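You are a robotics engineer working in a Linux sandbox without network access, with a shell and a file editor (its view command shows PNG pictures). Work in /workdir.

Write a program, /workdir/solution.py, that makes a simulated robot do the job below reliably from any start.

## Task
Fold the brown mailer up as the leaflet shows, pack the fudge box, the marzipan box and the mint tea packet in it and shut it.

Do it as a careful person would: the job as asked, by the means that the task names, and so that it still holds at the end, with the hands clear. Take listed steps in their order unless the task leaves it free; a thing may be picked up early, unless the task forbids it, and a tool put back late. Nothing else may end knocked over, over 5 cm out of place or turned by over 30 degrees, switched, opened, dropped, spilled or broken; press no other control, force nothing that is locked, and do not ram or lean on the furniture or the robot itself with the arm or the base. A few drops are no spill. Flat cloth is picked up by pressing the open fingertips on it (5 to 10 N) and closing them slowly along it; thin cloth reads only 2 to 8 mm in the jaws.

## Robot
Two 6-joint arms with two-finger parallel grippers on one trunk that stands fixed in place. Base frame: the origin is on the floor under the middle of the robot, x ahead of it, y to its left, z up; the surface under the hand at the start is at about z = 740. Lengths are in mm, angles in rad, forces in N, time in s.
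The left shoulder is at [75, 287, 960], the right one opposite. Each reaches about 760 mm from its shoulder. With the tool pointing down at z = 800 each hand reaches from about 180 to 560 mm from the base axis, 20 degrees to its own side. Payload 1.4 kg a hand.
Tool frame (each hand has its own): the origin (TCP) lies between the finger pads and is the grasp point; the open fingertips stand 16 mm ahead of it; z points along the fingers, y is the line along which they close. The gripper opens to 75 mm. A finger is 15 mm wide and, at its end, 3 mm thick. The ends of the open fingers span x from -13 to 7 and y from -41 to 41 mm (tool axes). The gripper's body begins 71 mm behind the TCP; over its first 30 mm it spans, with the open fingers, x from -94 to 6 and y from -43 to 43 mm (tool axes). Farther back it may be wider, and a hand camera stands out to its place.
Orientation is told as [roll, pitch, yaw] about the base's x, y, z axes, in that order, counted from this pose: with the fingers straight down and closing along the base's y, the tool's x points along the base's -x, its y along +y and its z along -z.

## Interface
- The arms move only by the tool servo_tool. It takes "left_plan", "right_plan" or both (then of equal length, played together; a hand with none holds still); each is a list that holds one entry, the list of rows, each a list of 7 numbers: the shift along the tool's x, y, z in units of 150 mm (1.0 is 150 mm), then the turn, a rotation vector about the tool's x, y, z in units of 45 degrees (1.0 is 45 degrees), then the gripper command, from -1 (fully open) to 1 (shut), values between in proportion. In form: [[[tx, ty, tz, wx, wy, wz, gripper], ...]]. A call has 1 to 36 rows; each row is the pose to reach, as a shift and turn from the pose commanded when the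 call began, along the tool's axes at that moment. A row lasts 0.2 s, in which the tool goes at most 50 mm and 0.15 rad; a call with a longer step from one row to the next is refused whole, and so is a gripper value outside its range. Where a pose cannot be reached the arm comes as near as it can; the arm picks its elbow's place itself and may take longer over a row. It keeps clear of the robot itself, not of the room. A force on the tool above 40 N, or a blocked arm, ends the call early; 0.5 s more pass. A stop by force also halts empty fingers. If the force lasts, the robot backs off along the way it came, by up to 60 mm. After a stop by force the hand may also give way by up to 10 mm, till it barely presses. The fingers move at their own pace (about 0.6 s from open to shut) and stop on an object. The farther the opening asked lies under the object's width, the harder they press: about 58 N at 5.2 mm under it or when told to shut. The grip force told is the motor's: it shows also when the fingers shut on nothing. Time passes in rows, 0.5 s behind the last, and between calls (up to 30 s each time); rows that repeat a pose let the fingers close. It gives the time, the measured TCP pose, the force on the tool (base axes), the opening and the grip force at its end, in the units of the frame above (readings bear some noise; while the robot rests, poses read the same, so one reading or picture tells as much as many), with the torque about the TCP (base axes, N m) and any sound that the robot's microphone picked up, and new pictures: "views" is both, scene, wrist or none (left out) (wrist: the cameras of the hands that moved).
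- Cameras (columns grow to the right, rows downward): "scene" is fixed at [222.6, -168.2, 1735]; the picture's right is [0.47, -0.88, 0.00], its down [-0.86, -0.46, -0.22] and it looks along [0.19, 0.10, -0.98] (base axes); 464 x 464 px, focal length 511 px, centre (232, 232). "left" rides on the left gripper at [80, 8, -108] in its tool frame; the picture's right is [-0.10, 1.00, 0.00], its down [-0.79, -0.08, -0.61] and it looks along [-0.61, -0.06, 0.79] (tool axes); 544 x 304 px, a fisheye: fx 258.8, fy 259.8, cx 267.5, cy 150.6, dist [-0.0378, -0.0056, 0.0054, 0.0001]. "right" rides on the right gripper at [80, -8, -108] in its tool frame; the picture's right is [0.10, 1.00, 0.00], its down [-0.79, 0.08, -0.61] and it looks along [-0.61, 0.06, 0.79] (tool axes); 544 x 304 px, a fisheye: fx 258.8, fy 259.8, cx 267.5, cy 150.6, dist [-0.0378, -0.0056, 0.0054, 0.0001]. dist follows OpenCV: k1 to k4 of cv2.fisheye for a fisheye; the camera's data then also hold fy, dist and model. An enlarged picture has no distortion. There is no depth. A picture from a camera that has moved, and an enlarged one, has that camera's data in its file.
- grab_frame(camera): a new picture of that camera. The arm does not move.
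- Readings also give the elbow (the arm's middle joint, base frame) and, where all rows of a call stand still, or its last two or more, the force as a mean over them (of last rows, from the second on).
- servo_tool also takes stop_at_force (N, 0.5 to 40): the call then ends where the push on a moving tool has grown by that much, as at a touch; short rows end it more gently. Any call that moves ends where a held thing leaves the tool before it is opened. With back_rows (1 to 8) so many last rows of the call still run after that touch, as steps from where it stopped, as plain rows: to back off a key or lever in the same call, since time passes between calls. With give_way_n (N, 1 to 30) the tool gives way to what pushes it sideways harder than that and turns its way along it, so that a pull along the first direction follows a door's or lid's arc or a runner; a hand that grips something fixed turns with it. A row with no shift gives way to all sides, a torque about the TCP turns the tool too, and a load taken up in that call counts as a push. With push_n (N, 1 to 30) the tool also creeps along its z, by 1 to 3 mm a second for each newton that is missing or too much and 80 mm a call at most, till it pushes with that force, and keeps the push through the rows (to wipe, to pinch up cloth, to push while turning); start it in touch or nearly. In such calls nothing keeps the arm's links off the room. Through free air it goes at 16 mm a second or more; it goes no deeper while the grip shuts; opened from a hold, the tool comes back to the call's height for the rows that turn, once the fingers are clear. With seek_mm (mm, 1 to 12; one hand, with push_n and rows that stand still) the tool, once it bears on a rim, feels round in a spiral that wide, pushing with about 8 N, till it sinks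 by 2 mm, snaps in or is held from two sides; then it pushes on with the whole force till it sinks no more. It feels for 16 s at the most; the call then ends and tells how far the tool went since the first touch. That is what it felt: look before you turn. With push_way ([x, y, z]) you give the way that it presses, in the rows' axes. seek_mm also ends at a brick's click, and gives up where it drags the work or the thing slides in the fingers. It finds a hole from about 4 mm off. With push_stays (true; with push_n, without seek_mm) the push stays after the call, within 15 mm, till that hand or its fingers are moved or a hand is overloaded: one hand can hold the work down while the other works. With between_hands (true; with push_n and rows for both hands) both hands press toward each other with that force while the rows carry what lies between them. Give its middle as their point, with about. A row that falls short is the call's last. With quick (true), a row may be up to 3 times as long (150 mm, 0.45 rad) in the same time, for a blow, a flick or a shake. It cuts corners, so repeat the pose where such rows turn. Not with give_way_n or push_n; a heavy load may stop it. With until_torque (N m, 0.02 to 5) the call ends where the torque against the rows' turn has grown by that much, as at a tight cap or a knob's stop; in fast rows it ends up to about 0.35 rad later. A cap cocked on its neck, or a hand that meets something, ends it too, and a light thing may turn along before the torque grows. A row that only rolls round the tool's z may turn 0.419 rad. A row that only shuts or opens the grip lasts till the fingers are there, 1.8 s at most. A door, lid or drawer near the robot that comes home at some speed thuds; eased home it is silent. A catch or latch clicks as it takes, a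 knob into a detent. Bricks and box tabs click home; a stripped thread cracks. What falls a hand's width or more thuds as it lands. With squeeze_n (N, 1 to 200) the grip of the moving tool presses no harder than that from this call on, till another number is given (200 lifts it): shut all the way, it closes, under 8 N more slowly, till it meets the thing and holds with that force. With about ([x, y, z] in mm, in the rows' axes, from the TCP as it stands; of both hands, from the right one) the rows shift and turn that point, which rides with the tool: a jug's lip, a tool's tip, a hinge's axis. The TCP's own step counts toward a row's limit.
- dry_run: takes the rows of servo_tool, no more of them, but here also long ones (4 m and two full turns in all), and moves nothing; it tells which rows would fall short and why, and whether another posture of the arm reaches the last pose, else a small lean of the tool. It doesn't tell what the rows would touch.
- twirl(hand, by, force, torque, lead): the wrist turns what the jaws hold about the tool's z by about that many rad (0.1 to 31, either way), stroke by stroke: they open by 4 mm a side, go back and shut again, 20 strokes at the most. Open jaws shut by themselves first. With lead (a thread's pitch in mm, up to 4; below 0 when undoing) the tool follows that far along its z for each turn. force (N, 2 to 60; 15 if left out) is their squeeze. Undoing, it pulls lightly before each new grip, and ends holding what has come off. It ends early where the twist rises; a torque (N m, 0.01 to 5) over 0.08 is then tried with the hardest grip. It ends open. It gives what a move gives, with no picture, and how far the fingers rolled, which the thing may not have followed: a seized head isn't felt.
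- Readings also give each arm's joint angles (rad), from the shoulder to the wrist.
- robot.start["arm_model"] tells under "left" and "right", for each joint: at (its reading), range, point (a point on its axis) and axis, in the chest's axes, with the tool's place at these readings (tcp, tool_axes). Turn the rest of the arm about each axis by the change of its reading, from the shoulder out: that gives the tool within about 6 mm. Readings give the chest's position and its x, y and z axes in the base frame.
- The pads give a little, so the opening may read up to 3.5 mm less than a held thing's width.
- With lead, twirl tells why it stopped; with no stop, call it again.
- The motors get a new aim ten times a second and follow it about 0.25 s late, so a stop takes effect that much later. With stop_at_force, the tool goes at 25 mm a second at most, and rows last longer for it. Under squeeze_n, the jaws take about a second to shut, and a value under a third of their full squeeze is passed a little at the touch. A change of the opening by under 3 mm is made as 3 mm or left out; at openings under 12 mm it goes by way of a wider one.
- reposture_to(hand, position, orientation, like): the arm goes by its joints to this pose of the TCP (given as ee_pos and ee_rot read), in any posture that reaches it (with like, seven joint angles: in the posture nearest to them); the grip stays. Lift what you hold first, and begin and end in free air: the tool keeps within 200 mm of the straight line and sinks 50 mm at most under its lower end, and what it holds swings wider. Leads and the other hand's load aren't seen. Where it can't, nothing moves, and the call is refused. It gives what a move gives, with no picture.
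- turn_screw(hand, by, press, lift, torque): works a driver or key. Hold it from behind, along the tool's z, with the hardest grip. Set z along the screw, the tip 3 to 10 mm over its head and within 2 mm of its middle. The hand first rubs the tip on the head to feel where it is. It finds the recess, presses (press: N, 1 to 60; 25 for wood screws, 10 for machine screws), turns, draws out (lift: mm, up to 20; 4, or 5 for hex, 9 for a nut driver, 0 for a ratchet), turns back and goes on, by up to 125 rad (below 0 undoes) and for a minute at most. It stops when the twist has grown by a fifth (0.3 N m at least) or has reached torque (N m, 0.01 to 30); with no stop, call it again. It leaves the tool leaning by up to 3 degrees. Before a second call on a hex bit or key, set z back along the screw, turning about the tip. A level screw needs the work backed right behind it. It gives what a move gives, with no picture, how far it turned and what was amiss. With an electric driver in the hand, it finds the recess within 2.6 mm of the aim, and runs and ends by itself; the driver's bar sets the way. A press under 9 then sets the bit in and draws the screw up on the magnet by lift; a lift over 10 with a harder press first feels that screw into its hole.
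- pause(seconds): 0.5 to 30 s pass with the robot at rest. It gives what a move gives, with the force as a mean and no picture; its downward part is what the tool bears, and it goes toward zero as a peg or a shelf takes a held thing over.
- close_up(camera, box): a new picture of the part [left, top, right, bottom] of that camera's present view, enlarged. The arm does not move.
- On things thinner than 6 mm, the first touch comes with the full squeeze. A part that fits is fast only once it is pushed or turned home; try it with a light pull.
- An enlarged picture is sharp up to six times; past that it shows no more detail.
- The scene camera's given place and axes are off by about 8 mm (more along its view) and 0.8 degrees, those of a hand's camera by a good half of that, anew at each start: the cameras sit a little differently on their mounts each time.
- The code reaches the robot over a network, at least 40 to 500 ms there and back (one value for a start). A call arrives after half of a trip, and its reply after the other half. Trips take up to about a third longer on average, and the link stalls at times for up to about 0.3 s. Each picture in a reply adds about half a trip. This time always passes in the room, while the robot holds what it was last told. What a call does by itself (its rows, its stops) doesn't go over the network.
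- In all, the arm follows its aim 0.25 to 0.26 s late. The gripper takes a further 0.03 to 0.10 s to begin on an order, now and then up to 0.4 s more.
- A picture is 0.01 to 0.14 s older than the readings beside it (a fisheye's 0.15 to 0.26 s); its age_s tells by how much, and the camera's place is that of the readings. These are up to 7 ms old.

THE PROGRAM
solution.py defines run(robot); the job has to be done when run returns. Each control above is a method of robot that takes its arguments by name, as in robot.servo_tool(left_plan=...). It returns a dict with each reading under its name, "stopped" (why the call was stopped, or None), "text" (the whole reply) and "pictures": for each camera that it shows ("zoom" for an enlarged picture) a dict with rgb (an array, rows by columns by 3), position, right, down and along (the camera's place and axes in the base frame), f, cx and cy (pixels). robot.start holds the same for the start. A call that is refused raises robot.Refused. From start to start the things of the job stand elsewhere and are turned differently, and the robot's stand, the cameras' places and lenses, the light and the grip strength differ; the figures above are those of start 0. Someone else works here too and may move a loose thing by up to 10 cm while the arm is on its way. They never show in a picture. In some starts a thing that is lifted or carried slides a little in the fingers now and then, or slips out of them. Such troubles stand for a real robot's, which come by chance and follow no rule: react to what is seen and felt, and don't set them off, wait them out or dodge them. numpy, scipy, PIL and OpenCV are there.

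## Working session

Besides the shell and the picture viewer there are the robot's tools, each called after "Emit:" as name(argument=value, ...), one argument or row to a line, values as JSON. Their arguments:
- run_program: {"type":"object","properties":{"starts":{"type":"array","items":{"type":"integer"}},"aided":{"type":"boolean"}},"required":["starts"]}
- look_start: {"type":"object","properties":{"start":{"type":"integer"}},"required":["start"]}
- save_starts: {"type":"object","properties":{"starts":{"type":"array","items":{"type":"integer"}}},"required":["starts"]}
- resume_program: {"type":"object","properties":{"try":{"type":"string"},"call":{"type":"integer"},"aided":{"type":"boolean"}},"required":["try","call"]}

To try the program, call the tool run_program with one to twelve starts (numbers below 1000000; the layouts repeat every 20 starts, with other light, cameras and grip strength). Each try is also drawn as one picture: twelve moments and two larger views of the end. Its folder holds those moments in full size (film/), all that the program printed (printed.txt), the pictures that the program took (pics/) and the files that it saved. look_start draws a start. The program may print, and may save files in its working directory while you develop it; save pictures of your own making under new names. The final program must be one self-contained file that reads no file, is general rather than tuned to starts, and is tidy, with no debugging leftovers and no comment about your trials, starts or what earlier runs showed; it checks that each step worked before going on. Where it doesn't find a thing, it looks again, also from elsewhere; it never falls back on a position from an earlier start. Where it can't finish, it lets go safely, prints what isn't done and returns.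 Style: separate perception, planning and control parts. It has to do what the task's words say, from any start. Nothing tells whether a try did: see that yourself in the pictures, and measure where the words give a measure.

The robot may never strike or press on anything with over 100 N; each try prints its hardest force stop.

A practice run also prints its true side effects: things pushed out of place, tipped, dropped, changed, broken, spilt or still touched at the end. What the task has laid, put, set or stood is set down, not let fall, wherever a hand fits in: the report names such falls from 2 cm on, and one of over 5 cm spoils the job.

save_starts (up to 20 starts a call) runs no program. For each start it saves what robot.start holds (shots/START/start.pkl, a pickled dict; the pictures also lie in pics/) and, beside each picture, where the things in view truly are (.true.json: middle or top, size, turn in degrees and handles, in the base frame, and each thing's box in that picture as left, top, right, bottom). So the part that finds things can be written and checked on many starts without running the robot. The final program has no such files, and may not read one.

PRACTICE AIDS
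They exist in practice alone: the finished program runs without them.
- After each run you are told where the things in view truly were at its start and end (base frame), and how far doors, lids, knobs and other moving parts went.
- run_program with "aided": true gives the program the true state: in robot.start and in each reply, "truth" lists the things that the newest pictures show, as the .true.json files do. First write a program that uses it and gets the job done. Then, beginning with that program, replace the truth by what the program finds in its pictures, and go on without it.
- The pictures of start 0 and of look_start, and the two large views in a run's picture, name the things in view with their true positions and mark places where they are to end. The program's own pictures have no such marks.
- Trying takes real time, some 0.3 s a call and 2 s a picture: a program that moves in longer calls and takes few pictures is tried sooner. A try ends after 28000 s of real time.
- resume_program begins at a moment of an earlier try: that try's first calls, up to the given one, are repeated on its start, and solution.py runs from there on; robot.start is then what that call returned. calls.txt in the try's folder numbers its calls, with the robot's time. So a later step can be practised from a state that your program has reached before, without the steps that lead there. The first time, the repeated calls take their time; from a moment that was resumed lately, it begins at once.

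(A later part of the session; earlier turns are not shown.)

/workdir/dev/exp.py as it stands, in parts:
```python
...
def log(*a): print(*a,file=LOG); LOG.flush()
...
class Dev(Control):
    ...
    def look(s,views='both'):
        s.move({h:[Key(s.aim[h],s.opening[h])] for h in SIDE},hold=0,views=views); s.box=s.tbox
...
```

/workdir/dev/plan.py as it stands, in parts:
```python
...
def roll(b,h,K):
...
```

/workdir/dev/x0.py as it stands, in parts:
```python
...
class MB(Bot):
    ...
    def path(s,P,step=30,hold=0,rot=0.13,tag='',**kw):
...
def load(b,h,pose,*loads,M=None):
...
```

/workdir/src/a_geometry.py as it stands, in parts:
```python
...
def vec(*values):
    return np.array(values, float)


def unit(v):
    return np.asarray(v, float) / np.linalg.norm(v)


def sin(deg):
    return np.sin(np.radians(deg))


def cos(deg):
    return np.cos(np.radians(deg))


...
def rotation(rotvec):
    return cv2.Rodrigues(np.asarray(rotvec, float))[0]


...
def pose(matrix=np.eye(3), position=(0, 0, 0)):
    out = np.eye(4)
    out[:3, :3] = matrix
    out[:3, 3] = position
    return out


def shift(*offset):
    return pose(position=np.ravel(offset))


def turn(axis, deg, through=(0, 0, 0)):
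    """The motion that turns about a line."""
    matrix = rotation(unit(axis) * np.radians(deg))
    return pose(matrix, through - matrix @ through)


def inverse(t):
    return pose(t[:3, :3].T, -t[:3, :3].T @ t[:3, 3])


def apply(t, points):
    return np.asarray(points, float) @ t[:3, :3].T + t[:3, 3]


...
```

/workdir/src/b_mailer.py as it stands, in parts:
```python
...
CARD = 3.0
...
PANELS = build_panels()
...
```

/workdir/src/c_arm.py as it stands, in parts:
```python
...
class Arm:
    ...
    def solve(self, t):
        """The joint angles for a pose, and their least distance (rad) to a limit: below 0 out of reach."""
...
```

```bash
cd /workdir; cp dev/e1.py dev/e_tuck.py
python3 - <<'P'
import pickle,glob,json
s,rec=pickle.load(open('/workdir/runs/085_start5/rec.pkl','rb'))
r=rec[0]; print([k for k in r]); p=r['pictures']['left']; print({k:(v if k!='rgb' else v.shape) for k,v in p.items()}); p=r['pictures']['scene']; print({k:(v if k!='rgb' else v.shape) for k,v in p.items()})
for t in r['truth'][:40]:
    if 'mailer' in t['name'] and ('lid' in t['name'] or t['name']=='brown mailer'): print(t)
n=0
for f in sorted(glob.glob('/workdir/runs/*/rec.pkl')):
    s,rec=pickle.load(open(f,'rb')); c=sum(len([k for k in r.get('pictures',{}) if k!='scene']) for r in rec); n+=c; print(f[14:17],c,end='; ')
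print(n)
P
du -sh runs; df -h /workdir | tail -1; free -g
```

```text
['stopped', 'text', 'clock', 'left_ee_pos', 'left_ee_rot', 'left_wrist_force', 'left_mean force', 'left_wrist_torque', 'left_width', 'left_finger_force', 'left_joint angles', 'left_elbow', 'right_ee_pos', 'right_ee_rot', 'right_wrist_force', 'right_mean force', 'right_wrist_torque', 'right_width', 'right_finger_force', 'right_joint angles', 'right_elbow', "left joints allow a turn about the tool's z of", "right joints allow a turn about the tool's z of", 'chest position', 'chest axes', 'stops so far', 'truth', 'pictures']
{'position': array([ 206.8,  374.7, 1110.8]), 'right': array([-3.045e-01,  9.525e-01, -8.000e-04]), 'down': array([0.7625, 0.2442, 0.5991]), 'along': array([ 0.5709,  0.1819, -0.8007]), 'f': 258.8, 'cx': 267.5, 'cy': 150.6, 'fy': 259.8, 'dist': array([-0.0378, -0.0056,  0.0054,  0.0001]), 'model': 'fisheye', 'age_s': 0.173, 'rgb': (304, 544, 3)}
{'position': array([ 316.7,  -61.8, 1738.6]), 'right': array([ 0.776 , -0.6308,  0.    ]), 'down': array([-0.6157, -0.7574, -0.2177]), 'along': array([ 0.1373,  0.1689, -0.976 ]), 'f': 433.9, 'cx': 232.0, 'cy': 232.0, 'age_s': 0.038, 'rgb': (464, 464, 3)}
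{'name': 'brown mailer', 'centre': [373.0, 32.0, 741.0], 'size': [186.0, 118.0, 3.0], 'yaw': -93.0, 'tilt': 0, 'foot_top_z': [740.0, 743.0]}
{'name': 'brown mailer left lid wing', 'centre': [415.0, 108.0, 863.0], 'handles': [[393.0, 106.0, 875.0]], 'moves': 'turns', 'axis': [0.02, 0.0, 1.0], 'pivot': [438.0, 111.0, 860.0], 'now': 99.5, 'shut_open': [90.0, 0.0]}
003 14; 004 8; 012 3; 013 18; 014 18; 015 14; 016 0; 017 16; 018 10; 019 0; 020 0; 021 0; 022 6; 023 29; 024 3; 025 12; 026 18; 027 22; 028 1; 029 10; 030 12; 031 11; 032 11; 033 12; 034 8; 035 4; 036 6; 037 1; 038 18; 039 9; 040 11; 041 24; 042 12; 043 15; 044 18; 045 3; 046 13; 047 11; 048 12; 049 13; 050 19; 051 25; 052 8; 053 18; 054 18; 055 12; 056 9; 057 4; 058 0; 059 4; 060 15; 061 2; 062 17; 063 19; 064 9; 065 19; 066 25; 067 25; 068 40; 069 9; 070 7; 071 32; 072 31; 073 7; 074 20; 075 21; 076 2; 077 25; 078 22; 079 23; 080 13; 081 40; 082 29; 083 32; 084 43; 085 33; 1103
1.3G	runs
/dev/vda        252G  2.7G   79G   4% /
               total        used        free      shared  buff/cache   available
Mem:               3           0           3           0           0           3
Swap:              0           0           0
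```

```bash
cd /workdir; mkdir -p data; cat > dev/mkdata.py <<'P'
import pickle,glob,sys,os,cv2,numpy as np
# mkdata.py run... -> data/RUN.pkl: list of wrist pictures with readings and truth
for run in sys.argv[1:]:
  for d in glob.glob('/workdir/runs/%s_*'%run):
    try: s,rec=pickle.load(open(d+'/rec.pkl','rb')); st=pickle.load(open(d+'/state2.pkl','rb'))
    except Exception as e: continue
    out=[]
    for r,x in zip(rec,st):
        for h in ('left','right'):
            if h in r.get('pictures',{}):
                p=dict(r['pictures'][h]); p['png']=cv2.imencode('.png',p.pop('rgb'))[1]
                out.append(dict(run=run,hand=h,pic=p,reading={k:v for k,v in r.items() if k not in('pictures','text')},ang=x['ang'],tbox=x['tbox'],aim=x['aim'],items=x['items']))
    pickle.dump(out,open('/workdir/data/%s.pkl'%os.path.basename(d)[:3],'wb')); print(run,len(out),end='; ')
P
python3 dev/mkdata.py 041 042 051 052 055 068 069 070 074 075 077 079 081 082 084 085
python3 - <<'P'
import pickle,cv2,numpy as np
def im(r,i): return cv2.imdecode(pickle.load(open('/workdir/data/%s.pkl'%r,'rb'))[i]['pic']['png'],1)[...,::-1]
ims=[im('041',1),im('068',1),im('074',2),im('081',2)]
ims=[cv2.resize(i,None,fx=1.5,fy=1.5,interpolation=cv2.INTER_CUBIC) for i in ims]
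cv2.imwrite('/workdir/tmp/a.png',np.vstack([np.hstack(ims[:2]),np.hstack(ims[2:])]))
P
```

```text
041 24; 042 12; 051 25; 052 8; 055 12; 068 40; 069 9; 070 7; 074 20; 075 21; 077 25; 079 23; 081 40; 082 29; 084 43; 085 33; 
```

View /workdir/tmp/a.png

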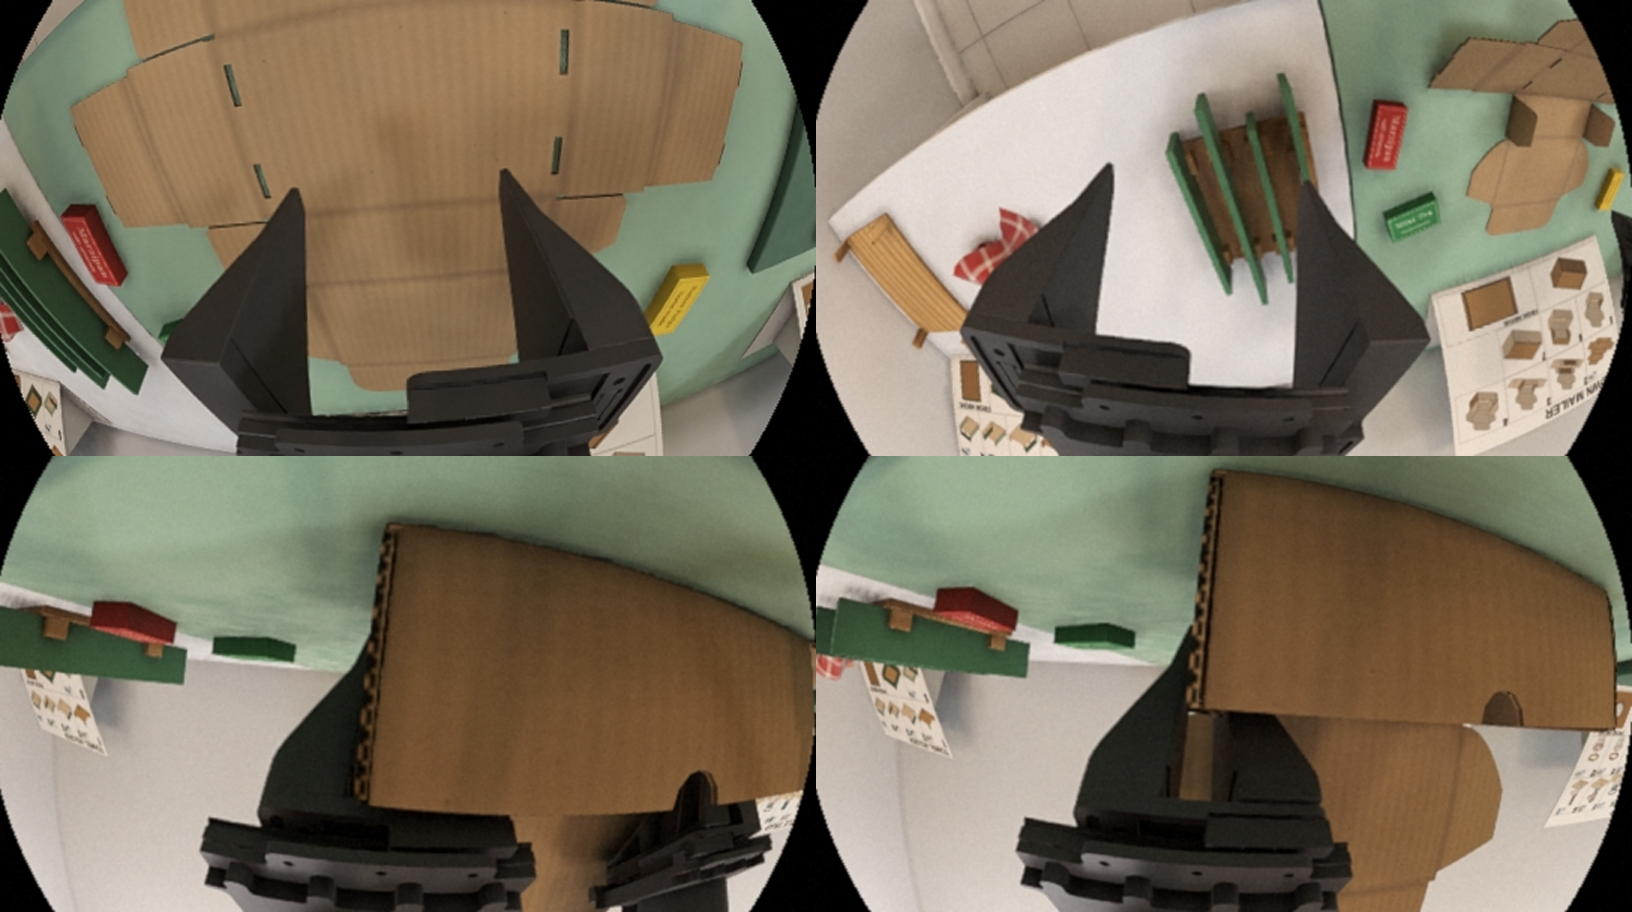

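```bash
cd /workdir; python3 - <<'P'
import pickle,cv2,numpy as np
ims=[]
for k in range(20):
    s=pickle.load(open('/workdir/shots/%d/start.pkl'%k,'rb'))
    i=s['pictures']['left' if k%2 else 'right']['rgb'][...,::-1].copy(); cv2.putText(i,str(k),(5,25),0,.9,(0,255,255),2); ims.append(cv2.resize(i,None,fx=.6,fy=.6,interpolation=cv2.INTER_AREA))
cv2.imwrite('/workdir/tmp/a.png',np.vstack([np.hstack(ims[i:i+5]) for i in range(0,20,5)]))
P
cat tmp/lay.py | head -20; python3 -c "
import pickle
s=pickle.load(open('/workdir/shots/3/start.pkl','rb'));print([k for k in s]);
for k in range(0,20,3):
  s=pickle.load(open('/workdir/shots/%d/start.pkl'%k,'rb'));p=s['pictures']['left'];print(p['f'],p['fy'],p['cx'],p['cy'],p['dist'],p['rgb'].shape,s['chest position'])"
```

```text
exec(open('/workdir/dev/lib.py').read())
import json
LAY={}
for s in range(20):
    T={}
    for f in glob.glob(f'/workdir/shots/{s}/pics/*.true.json'):
        for t in json.load(open(f))['things']: T[t['name']]=t
    m=T['brown mailer']; B=on_table(*m['centre'][:2],m['yaw']+90); LAY[s]=(B,T)
if __name__=='__main__':
  for s,(B,T) in LAY.items():
    o='%2d M %3d %4d %3d '%(s,B[0,3],B[1,3],yaw_of(B))
    for n in ['fudge box','marzipan box','mint tea packet']:
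        if n in T:
            p=apply(inverse(B),T[n]['centre']); o+='| %s %3d %4d %4d (u%4d v%4d) '%(n[:2],*T[n]['centre'][:2],wrap(T[n]['yaw'],180),p[0],p[1])
    print(o)
['stopped', 'text', 'clock', 'left_ee_pos', 'left_ee_rot', 'left_wrist_force', 'left_wrist_torque', 'left_width', 'left_finger_force', 'left_joint angles', 'left_elbow', 'right_ee_pos', 'right_ee_rot', 'right_wrist_force', 'right_wrist_torque', 'right_width', 'right_finger_force', 'right_joint angles', 'right_elbow', 'chest position', 'chest axes', 'pictures', 'arm_model']
258.8 259.8 267.5 150.6 [-0.0378 -0.0056  0.0054  0.0001] (304, 544, 3) [0.1, -0.1, 959.9]
258.8 259.8 267.5 150.6 [-0.0378 -0.0056  0.0054  0.0001] (304, 544, 3) [-0.1, -0.0, 960.1]
258.8 259.8 267.5 150.6 [-0.0378 -0.0056  0.0054  0.0001] (304, 544, 3) [-0.0, 0.3, 959.9]
258.8 259.8 267.5 150.6 [-0.0378 -0.0056  0.0054  0.0001] (304, 544, 3) [0.0, -0.0, 960.0]
258.8 259.8 267.5 150.6 [-0.0378 -0.0056  0.0054  0.0001] (304, 544, 3) [0.1, -0.0, 959.9]
258.8 259.8 267.5 150.6 [-0.0378 -0.0056  0.0054  0.0001] (304, 544, 3) [-0.1, 0.1, 960.0]
258.8 259.8 267.5 150.6 [-0.0378 -0.0056  0.0054  0.0001] (304, 544, 3) [-0.1, -0.1, 959.9]
```

View /workdir/tmp/a.png

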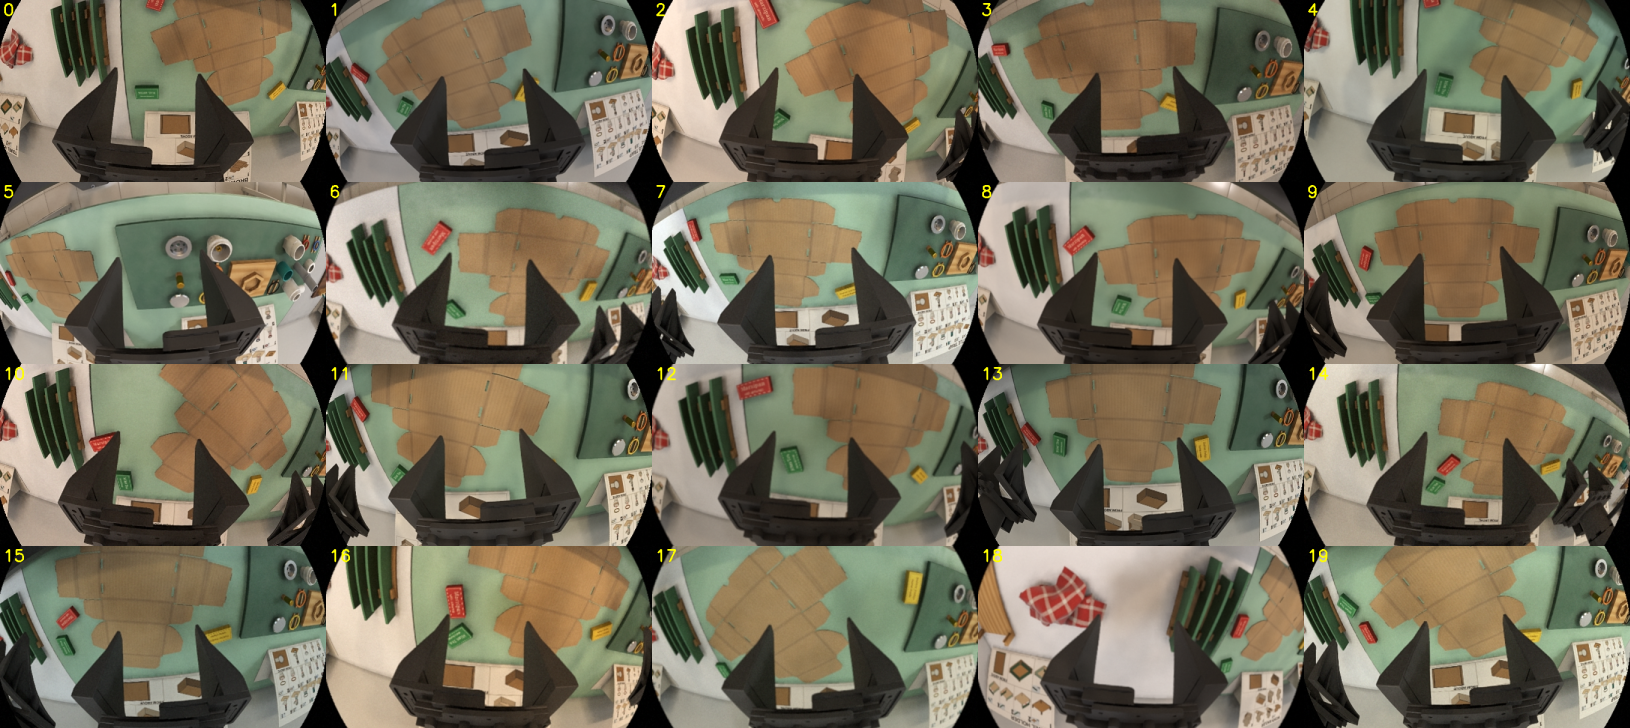

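```bash
cd /workdir; cat > tmp/col.py <<'P'
import pickle,cv2,numpy as np
import matplotlib
P
python3 - <<'P'
import pickle,cv2,numpy as np
def hist(rgb):
    L=np.log(cv2.GaussianBlur(rgb,(0,0),1).astype(np.float32)+4); a=L[...,0]-L[...,1]; b=L[...,1]-L[...,2]; m=rgb.max(2)>12
    H=np.histogram2d(b[m],a[m],bins=(120,120),range=((-.3,1.2),(-.6,.9)))[0]
    im=cv2.applyColorMap(np.clip(np.log1p(H)*30,0,255).astype(np.uint8)[::-1],cv2.COLORMAP_INFERNO); im=cv2.resize(im,None,fx=2,fy=2,interpolation=0)
    for v in (0,.3,.6): cv2.line(im,(int((v+.6)*160),0),(int((v+.6)*160),240),(90,90,90)); cv2.line(im,(0,240-int((v+.3)*160)),(240,240-int((v+.3)*160)),(90,90,90))
    return im
ims=[hist(pickle.load(open('/workdir/shots/%d/start.pkl'%k,'rb'))['pictures']['left' if k%2 else 'right']['rgb']) for k in (1,2,3,4,7,10,12,15,16,17)]
def im(r,i): return cv2.imdecode(pickle.load(open('/workdir/data/%s.pkl'%r,'rb'))[i]['pic']['png'],1)
ims+=[hist(im(*a)) for a in (('041',1),('074',2),('075',6),('082',20),('070',3))]
cv2.imwrite('/workdir/tmp/a.png',np.vstack([np.hstack(ims[i:i+5]) for i in range(0,15,5)]))
for k in range(20):
  o=''
  for c in ('left','right'):
    rgb=pickle.load(open('/workdir/shots/%d/start.pkl'%k,'rb'))['pictures'][c]['rgb']
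    L=np.log(cv2.GaussianBlur(rgb,(0,0),1).astype(np.float32)+4); a=L[...,0]-L[...,1]; b=L[...,1]-L[...,2]
    m=(a>.12)&(a<.45)&(b>.2)&(b<.7)&(rgb[...,0]>90); f=(slice(275,300),slice(200,340))
    o+=' card %.2f %.2f %3d hand %.2f %.2f %2d |'%(np.median(a[m]),np.median(b[m]),np.median(rgb[...,0][m]),np.median(a[f]),np.median(b[f]),np.median(rgb[f]))
  print(k,o)
P
```

```text
0  card 0.21 0.35 138 hand 0.08 0.11 42 | card 0.28 0.40 141 hand 0.15 0.17 37 |
1  card 0.22 0.31 133 hand 0.08 0.06 37 | card 0.22 0.33 125 hand 0.06 0.05 31 |
2  card 0.19 0.37 130 hand 0.00 0.05 38 | card 0.30 0.41 151 hand 0.17 0.17 42 |
3  card 0.28 0.37 131 hand 0.12 0.09 27 | card 0.28 0.37 117 hand 0.15 0.13 26 |
4  card 0.25 0.42 128 hand 0.08 0.14 34 | card 0.21 0.38 137 hand 0.04 0.10 40 |
5  card 0.24 0.36 156 hand 0.11 0.11 48 | card 0.25 0.36 156 hand 0.11 0.09 46 |
6  card 0.19 0.34 134 hand 0.03 0.10 31 | card 0.24 0.36 151 hand 0.13 0.15 34 |
7  card 0.20 0.34 166 hand 0.06 0.07 50 | card 0.25 0.37 154 hand 0.12 0.09 36 |
8  card 0.22 0.34 142 hand 0.08 0.09 33 | card 0.27 0.38 139 hand 0.16 0.17 30 |
9  card 0.29 0.40 132 hand 0.11 0.11 37 | card 0.23 0.36 115 hand 0.08 0.12 31 |
10  card 0.28 0.36 165 hand 0.09 0.06 46 | card 0.30 0.38 150 hand 0.17 0.17 34 |
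11  card 0.24 0.38 155 hand 0.08 0.09 48 | card 0.27 0.42 129 hand 0.15 0.20 31 |
12  card 0.26 0.39 144 hand 0.10 0.10 38 | card 0.26 0.38 132 hand 0.15 0.17 26 |
13  card 0.22 0.34 129 hand 0.06 0.08 40 | card 0.20 0.36 121 hand 0.06 0.13 28 |
14  card 0.30 0.53 142 hand 0.19 0.31 34 | card 0.26 0.42 149 hand 0.10 0.13 38 |
15  card 0.17 0.33 125 hand 0.00 0.06 34 | card 0.24 0.40 126 hand 0.12 0.18 25 |
16  card 0.24 0.41 170 hand 0.10 0.12 50 | card 0.29 0.46 168 hand 0.14 0.17 45 |
17  card 0.18 0.36 153 hand 0.04 0.11 43 | card 0.29 0.38 209 hand 0.16 0.12 50 |
18  card 0.20 0.31 129 hand 0.05 0.07 39 | card 0.24 0.34 162 hand 0.10 0.08 39 |
19  card 0.20 0.39 163 hand 0.05 0.09 46 | card 0.26 0.41 170 hand 0.15 0.19 39 |
```

View /workdir/tmp/a.png

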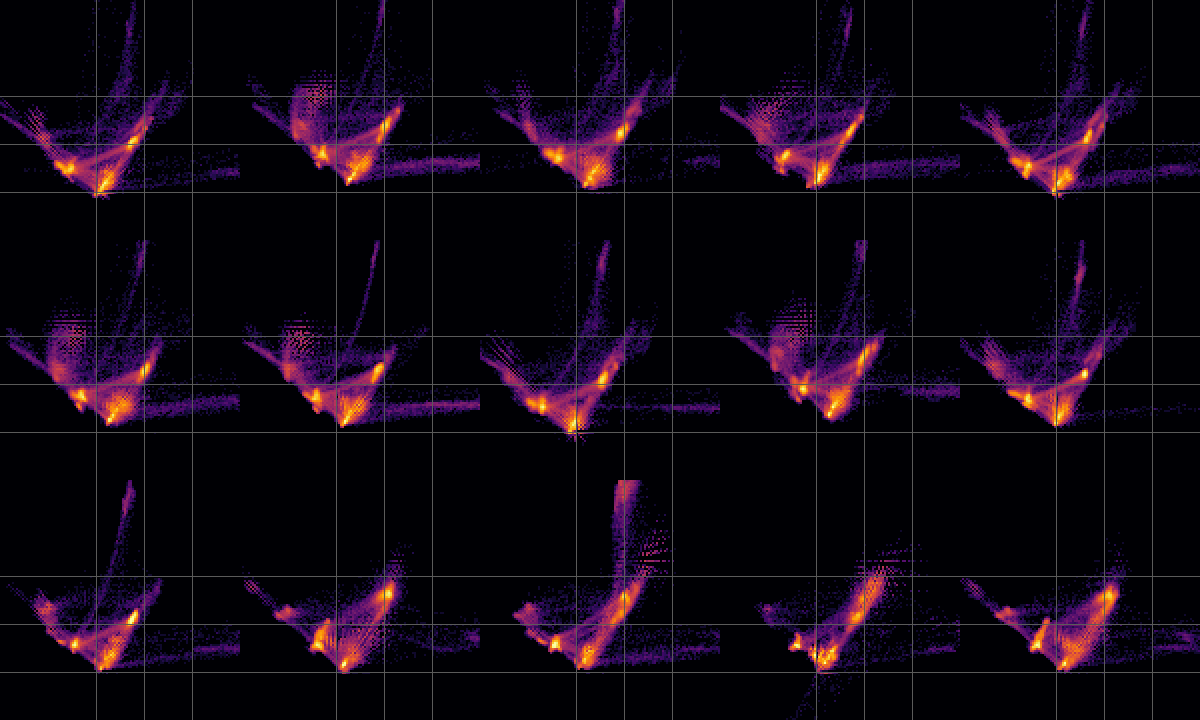

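```bash
cd /workdir; cat > src/e_vision.py <<'P'


# ---------------------------------------------------------------- perception: pictures

CARD_TINT = vec(0.24, 0.37)
NAMES = list(PANELS)
CREASES = NAMES[1:]


def ramp(values, zero, one):
    return np.clip((values - zero) / (one - zero), 0, 1)


def tints(rgb):
    """Log ratios red to green and green to blue, and the log brightness."""
    logs = np.log(cv2.GaussianBlur(rgb.astype(np.float32), (0, 0), 0.7) + 4)
    return logs[..., 0] - logs[..., 1], logs[..., 1] - logs[..., 2], logs.max(2)


def colour_cast(rgb):
    """How far the card in a picture is off its usual tint; None if little card shows."""
    red, yellow, light = tints(rgb)
    card = (red > 0.13) & (red < 0.42) & (yellow > 0.27) & (yellow < 0.65) & (light > np.log(90))
    return vec(np.median(red[card]), np.median(yellow[card])) - CARD_TINT if card.mean() > 0.03 else None


class View:
    """A picture, its camera, and what each pixel looks like."""

    def __init__(self, picture, cast):
        axes = np.column_stack([picture["right"], picture["down"], picture["along"]])
        self.pose = pose(Rotation.from_matrix(axes).as_matrix(), picture["position"])
        self.focal = vec(picture["f"], picture.get("fy", picture["f"]))
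        self.centre = vec(picture["cx"], picture["cy"])
        self.angles = np.linspace(0, 1.45, 300)
        if "dist" in picture:
            self.radii = self.angles * np.polyval([*picture["dist"][::-1], 1], self.angles ** 2)
        else:
            self.radii = np.tan(self.angles)
        self.rgb = picture["rgb"]
        red, yellow, self.light = tints(self.rgb)
        self.red, self.yellow = red - float(cast[0]), yellow - float(cast[1])
        brown, off_brown = 0.53 * self.red + 0.85 * self.yellow, 0.85 * self.red - 0.53 * self.yellow
        gloom = ramp(self.light, np.log(95), np.log(55))
        self.card = ramp(brown - 0.14 * gloom, 0.24, 0.36) * ramp(abs(off_brown + 0.01), 0.17, 0.08)
        self.dark = ramp(self.light, np.log(80), np.log(62)) * ramp(off_brown, -0.3, -0.2) * (1 - self.card)
        self.size = vec(*self.light.shape[::-1])

    def pixels(self, points):
        """Where points, given in the camera's axes, show."""
        aside = np.hypot(points[:, 0], points[:, 1]) + 1e-9
        radius = np.interp(np.arctan2(aside, points[:, 2]), self.angles, self.radii)
        return self.centre + self.focal * points[:, :2] * (radius / aside)[:, None]

    def rays(self, pixels):
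        """The directions, in the camera's axes, in which pixels look."""
        flat = (pixels - self.centre) / self.focal
        radius = np.hypot(flat[:, 0], flat[:, 1]) + 1e-9
        angle = np.interp(radius, self.radii, self.angles)
        return np.column_stack([flat * (np.sin(angle) / radius)[:, None], np.cos(angle)])

    def shows(self, pixels):
        in_circle = np.hypot(*((pixels - self.centre) / self.focal).T) < 1.02
        return in_circle & (pixels > 2).all(1) & (pixels < self.size - 3).all(1)

    def profiles(self, layer, pixels, normals, steps):
        """A layer's values along each normal, averaged a little across it."""
        along = pixels[:, None] + normals[:, None] * steps[:, None]
        across = (normals[:, ::-1] * (1.5, -1.5))[:, None]
        return np.mean([cv2.remap(layer, (along + k * across).astype(np.float32), None, cv2.INTER_LINEAR,
                                  borderMode=cv2.BORDER_REPLICATE) for k in (-1, 0, 1)], axis=0)


# ---------------------------------------------------------------- perception: how the mailer looks

def panel_rim():
    """Points along the panels' rims: panel, place, direction, and whether the rim is a crease there."""
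    rim = []
    for index, (name, panel) in enumerate(PANELS.items()):
        hinges = [p for n, p in PANELS.items() if p.parent and name in (n, p.parent)]
        for a, b in zip(panel.outline, np.roll(panel.outline, -1, 0)):
            count = max(1, round(np.linalg.norm(b - a) / 5))
            crease = any(abs((vec(*a, 0) - p.crease) @ p.outward) + abs(vec(*(b - a), 0) @ p.outward) < 0.1
                         for p in hinges)
            rim += [(index, *(a + (b - a) * (k + 0.5) / count), CARD / 2, *unit(b - a), 0, crease)
                    for k in range(count)]
    rim = np.array(rim)
    return rim[:, 0].astype(int), rim[:, 1:4], rim[:, 4:7], rim[:, 7] > 0


def panel_faces():
    """The planes that bound each panel, outward normal first."""
    faces = []
    for panel in PANELS.values():
        hull = cv2.convexHull(panel.outline.astype(np.float32))[:, 0].astype(float)
        normals = [unit((b[1] - a[1], a[0] - b[0], 0)) for a, b in zip(hull, np.roll(hull, -1, 0))]
        faces.append(np.array([(0, 0, 1, -CARD), (0, 0, -1, 0)] + [(*n, -n[:2] @ a) for n, a in zip(normals, hull)]))
    return faces


def lineage(name):
    return [name] + lineage(PANELS[name].parent) if PANELS[name].parent else []


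RIM_PANEL, RIM_PLACE, RIM_DIRECTION, RIM_IS_CREASE = panel_rim()
FACES = panel_faces()
FIRST_FACE = np.cumsum([0] + [len(faces) for faces in FACES[:-1]])
MOVED_BY = np.array([[crease in lineage(name) for crease in CREASES] for name in NAMES])


class Shape:
    """The mailer at some crease angles, in the axes of a camera."""

    def __init__(self, place, angles):
        frames = {"base": place}
        for name, angle in zip(CREASES, angles):
            panel = PANELS[name]
            frames[name] = frames[panel.parent] @ turn(panel.axis, angle, panel.crease)
        self.frames = np.array([frames[name] for name in NAMES])
        self.faces = np.vstack([faces @ inverse(frame) for faces, frame in zip(FACES, self.frames)]).astype(np.float32)
        self.pivots = np.array([apply(frames[name], PANELS[name].crease) for name in CREASES])
        self.axes = np.array([frames[name][:3, :3] @ PANELS[name].axis for name in CREASES])

    def depths(self, rays):
        """How far each ray goes to each panel; infinite where it misses."""
        slope = self.faces[:, :3] @ rays.T.astype(np.float32) + np.float32(1e-9)
        reach = -self.faces[:, 3:] / slope
        enter = np.maximum.reduceat(np.where(slope < 0, reach, 0), FIRST_FACE)
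        leave = np.minimum.reduceat(np.where(slope > 0, reach, np.inf), FIRST_FACE)
        return np.where(enter < leave, enter, np.inf)

    def contour(self, view):
        """The rim points at which card ends in the picture: panel, point, step outward, and whether card lies behind."""
        matrices = self.frames[RIM_PANEL, :3, :3]
        points = np.einsum("nij,nj->ni", matrices, RIM_PLACE) + self.frames[RIM_PANEL, :3, 3]
        along = np.einsum("nij,nj->ni", matrices, RIM_DIRECTION)
        ranges = np.linalg.norm(points, axis=1)
        outward = np.cross(along, points / ranges[:, None])
        extent = np.linalg.norm(outward, axis=1)
        outward *= (np.sign((outward * np.cross(along, matrices[:, :, 2])).sum(1)) / (extent + 1e-9))[:, None]
        half = np.where(RIM_IS_CREASE, 1, abs((outward * matrices[:, :, 2]).sum(1))) * CARD / 2
        keep = view.shows(view.pixels(points)) & (extent > 0.3) & (ranges > 30)
        panels, points, outward, ranges, half = (a[keep] for a in (RIM_PANEL, points, outward, ranges, half))
        rim = points + outward * half[:, None]
        beside = rim + outward * (1.0 + ranges / 200)[:, None]
        behind = self.depths(beside / np.linalg.norm(beside, axis=1)[:, None]).min(0) - ranges
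        before = self.depths(points / ranges[:, None])
        before[panels, np.arange(len(panels))] = np.inf
        seen = (before.min(0) > ranges - 5) & (behind > 9)
        return panels[seen], rim[seen], outward[seen], np.isfinite(behind[seen]), extent[keep][seen]


def find_edges(view, pixels, normals, on_card, spreads):
    """The likeliest offset of the true edge along each normal, and how clearly it shows there (0 to 1)."""
    reach = int(min(45, 3 * spreads.max() + 3))
    steps = np.arange(-reach - 7.0, reach + 8)
    card, dark, light = (view.profiles(layer, pixels, normals, steps) for layer in (view.card, view.dark, view.light))

    def mean(values, first, last):
        return np.mean([values[:, 7 + k:7 + k + 2 * reach + 1] for k in range(first, last + 1)], axis=0)

    ground = np.clip(1 - card - dark, 0, 1)
    against_ground = (0.5 * (mean(ground, 1, 1) - mean(ground, -1, -1) + mean(ground, 1, 3) - mean(ground, -3, -1))
                      * ramp(mean(card, -7, -2), 0.15, 0.6))
    against_card = (np.tanh(abs(mean(light, 1, 2) - mean(light, -2, -1)) / 0.25)
                    * ramp(mean(card, -7, -1), 0.3, 0.7) * ramp(mean(card, 2, 6), 0.5, 0.9))
    strength = np.where(on_card[:, None], against_card, against_ground)
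    offsets = steps[7:-7]
    rows = np.arange(len(pixels))
    peaks = (strength >= np.roll(strength, 1, 1)) & (strength >= np.roll(strength, -1, 1))
    best = np.clip((peaks * strength / (1 + (offsets / (1.5 * spreads[:, None])) ** 2)).argmax(1), 1, 2 * reach - 1)
    low, mid, high = (strength[rows, best + k] for k in (-1, 0, 1))
    fine = np.clip((high - low) / (2 * np.maximum(2 * mid - low - high, 1e-3)), -0.5, 0.5)
    hidden = np.minimum(mean(dark, -6, -3), mean(dark, 2, 5))[:, reach]
    return offsets[best] + fine, ramp(mid, 0.15, 0.6), hidden > 0.5
P
cat > dev/vlib.py <<'P'
exec(open('/workdir/dev/lib.py').read())
import time
def load(run):
    D=pickle.load(open('/workdir/data/%s.pkl'%run,'rb'))
    for d in D: d['pic']['rgb']=cv2.imdecode(d['pic'].pop('png'),1)
    return D
def twist(x,about=(0,0,0)): return shift(*x[:3])@shift(*about)@pose(rotation(np.radians(x[3:6])))@shift(*-np.asarray(about,float))
def fit0(view,box,angles,sd,about,iters=8):
    """x = camera twist (base axes, about a point), box twist (own axes), angles"""
    x=np.zeros(28); P0=np.diag(np.asarray(sd,float)**2); P=P0.copy(); W0=np.linalg.inv(P0); floor=1.0
    for it in range(iters):
        cam=twist(x[:6],about)@view.pose; place=inverse(cam)@box@twist(x[6:12]); S=Shape(place,angles+x[12:])
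        pan,pts,out,onc,ext=S.contour(view)
        if len(pts)<5: return x,P,None
        px=view.pixels(pts); d=view.pixels(pts+out*.1)-px; sc=np.linalg.norm(d,axis=1)*10; n=d/(sc[:,None]/10)
        g=out*sc[:,None]; Rc=cam[:3,:3]; a=apply(inverse(cam),about+x[:3]); r=np.pi/180
        J=np.hstack([-g@Rc.T,-np.cross(pts-a,g)@Rc.T*r,g@place[:3,:3],np.cross(pts-place[:3,3],g)@place[:3,:3]*r,
                     np.einsum('nkj,kj->nk',np.cross(pts[:,None]-S.pivots,g[:,None]),S.axes)*MOVED_BY[pan]*r])
        sp=np.sqrt(np.einsum('ni,ij,nj->n',J,P0,J)); sp=np.hypot(sp*0.55**it,1.0+0.3*sc)
        off,cl,hid=find_edges(view,px,n,onc,sp)
        w0=cl*np.minimum(1,sc*ext*5/10)*np.where(onc,.4,1); dx=np.zeros(28)
        for k in range(3):
            res=off-J@dx; w=w0/(1+(res/sp)**2)**2/(1.5*sp)**2
            H=J.T*w@J+W0; dx=np.linalg.solve(H,J.T*w@off-W0@x)
        x=x+dx; P=np.linalg.inv(H)
    return x,P,dict(px=px,n=n,off=off,cl=cl,onc=onc,hid=hid,sp=sp,res=off-J@dx)
def overlay(view,info,text='',sc=1.5):
    im=cv2.resize(view.rgb[...,::-1],None,fx=sc,fy=sc,interpolation=cv2.INTER_CUBIC)
    if info:
        for p,o,c,oc,h,s in zip(info['px'],info['res'],info['cl'],info['onc'],info['hid'],info['sp']):
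            col=(255,255,255) if h else (0,0,255) if c<.3 or abs(o)>1.5*s else (255,255,0) if oc else (255,0,0)
            cv2.circle(im,tuple(int(v) for v in ((p+.5)*sc-.5)*16),20,col,-1,cv2.LINE_AA,4)
    cv2.putText(im,text,(3,16),0,.55,(0,255,255),1,cv2.LINE_AA); return im
def sheet(ims,cols=2,f='/workdir/tmp/a.png'):
    while len(ims)%cols: ims.append(ims[0]*0)
    cv2.imwrite(f,np.vstack([np.hstack(ims[i:i+cols]) for i in range(0,len(ims),cols)]))
P
cat > tmp/t1.py <<'P'
exec(open('/workdir/dev/vlib.py').read())
ims=[]
for run,i in (('041',1),('068',1),('074',2),('081',2),('075',6),('082',3)):
    d=load(run)[i]; v=View(d['pic'],(0,0)); ang=np.array([d['ang'].get(n,0) for n in CREASES]); t=time.time()
    x,P,info=fit0(v,d['tbox'],ang,[5]*3+[3]*3+[.4,.4,.2,.2,.2,.4]+[.5]*16,vec(*d['reading'][d['hand']+'_ee_pos']))
    print(run,i,d['hand'],x[:6],np.sqrt(np.diag(P))[:6],round(time.time()-t,2)); ims.append(overlay(v,info,run))
sheet(ims)
P
python3 tmp/t1.py
```

```text
041 1 left [ 2.23 -0.19 -2.17 -0.03 -1.39 -0.06] [1.09 2.16 0.88 0.52 0.52 0.44] 0.05
068 1 right [ 0.39 -0.07  0.27  0.57 -0.55 -1.17] [4.9  4.84 4.88 1.11 2.23 1.51] 0.04
074 2 right [-1.14  0.18  2.73  0.32  0.9   0.78] [3.08 4.96 2.59 0.9  2.73 1.54] 0.03
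081 2 right [ 0.63  7.9   4.74  0.6  -2.96  1.36] [1.35 0.76 1.   0.43 0.53 0.58] 0.05
075 6 left [-0.82  1.93  0.07  0.6   0.45 -0.75] [1.34 0.79 1.65 0.75 0.6  0.62] 0.04
082 3 left [ 5.95 -1.31  0.18 -0.08  1.17 -0.98] [1.42 1.33 1.62 0.75 0.76 0.69] 0.03
```

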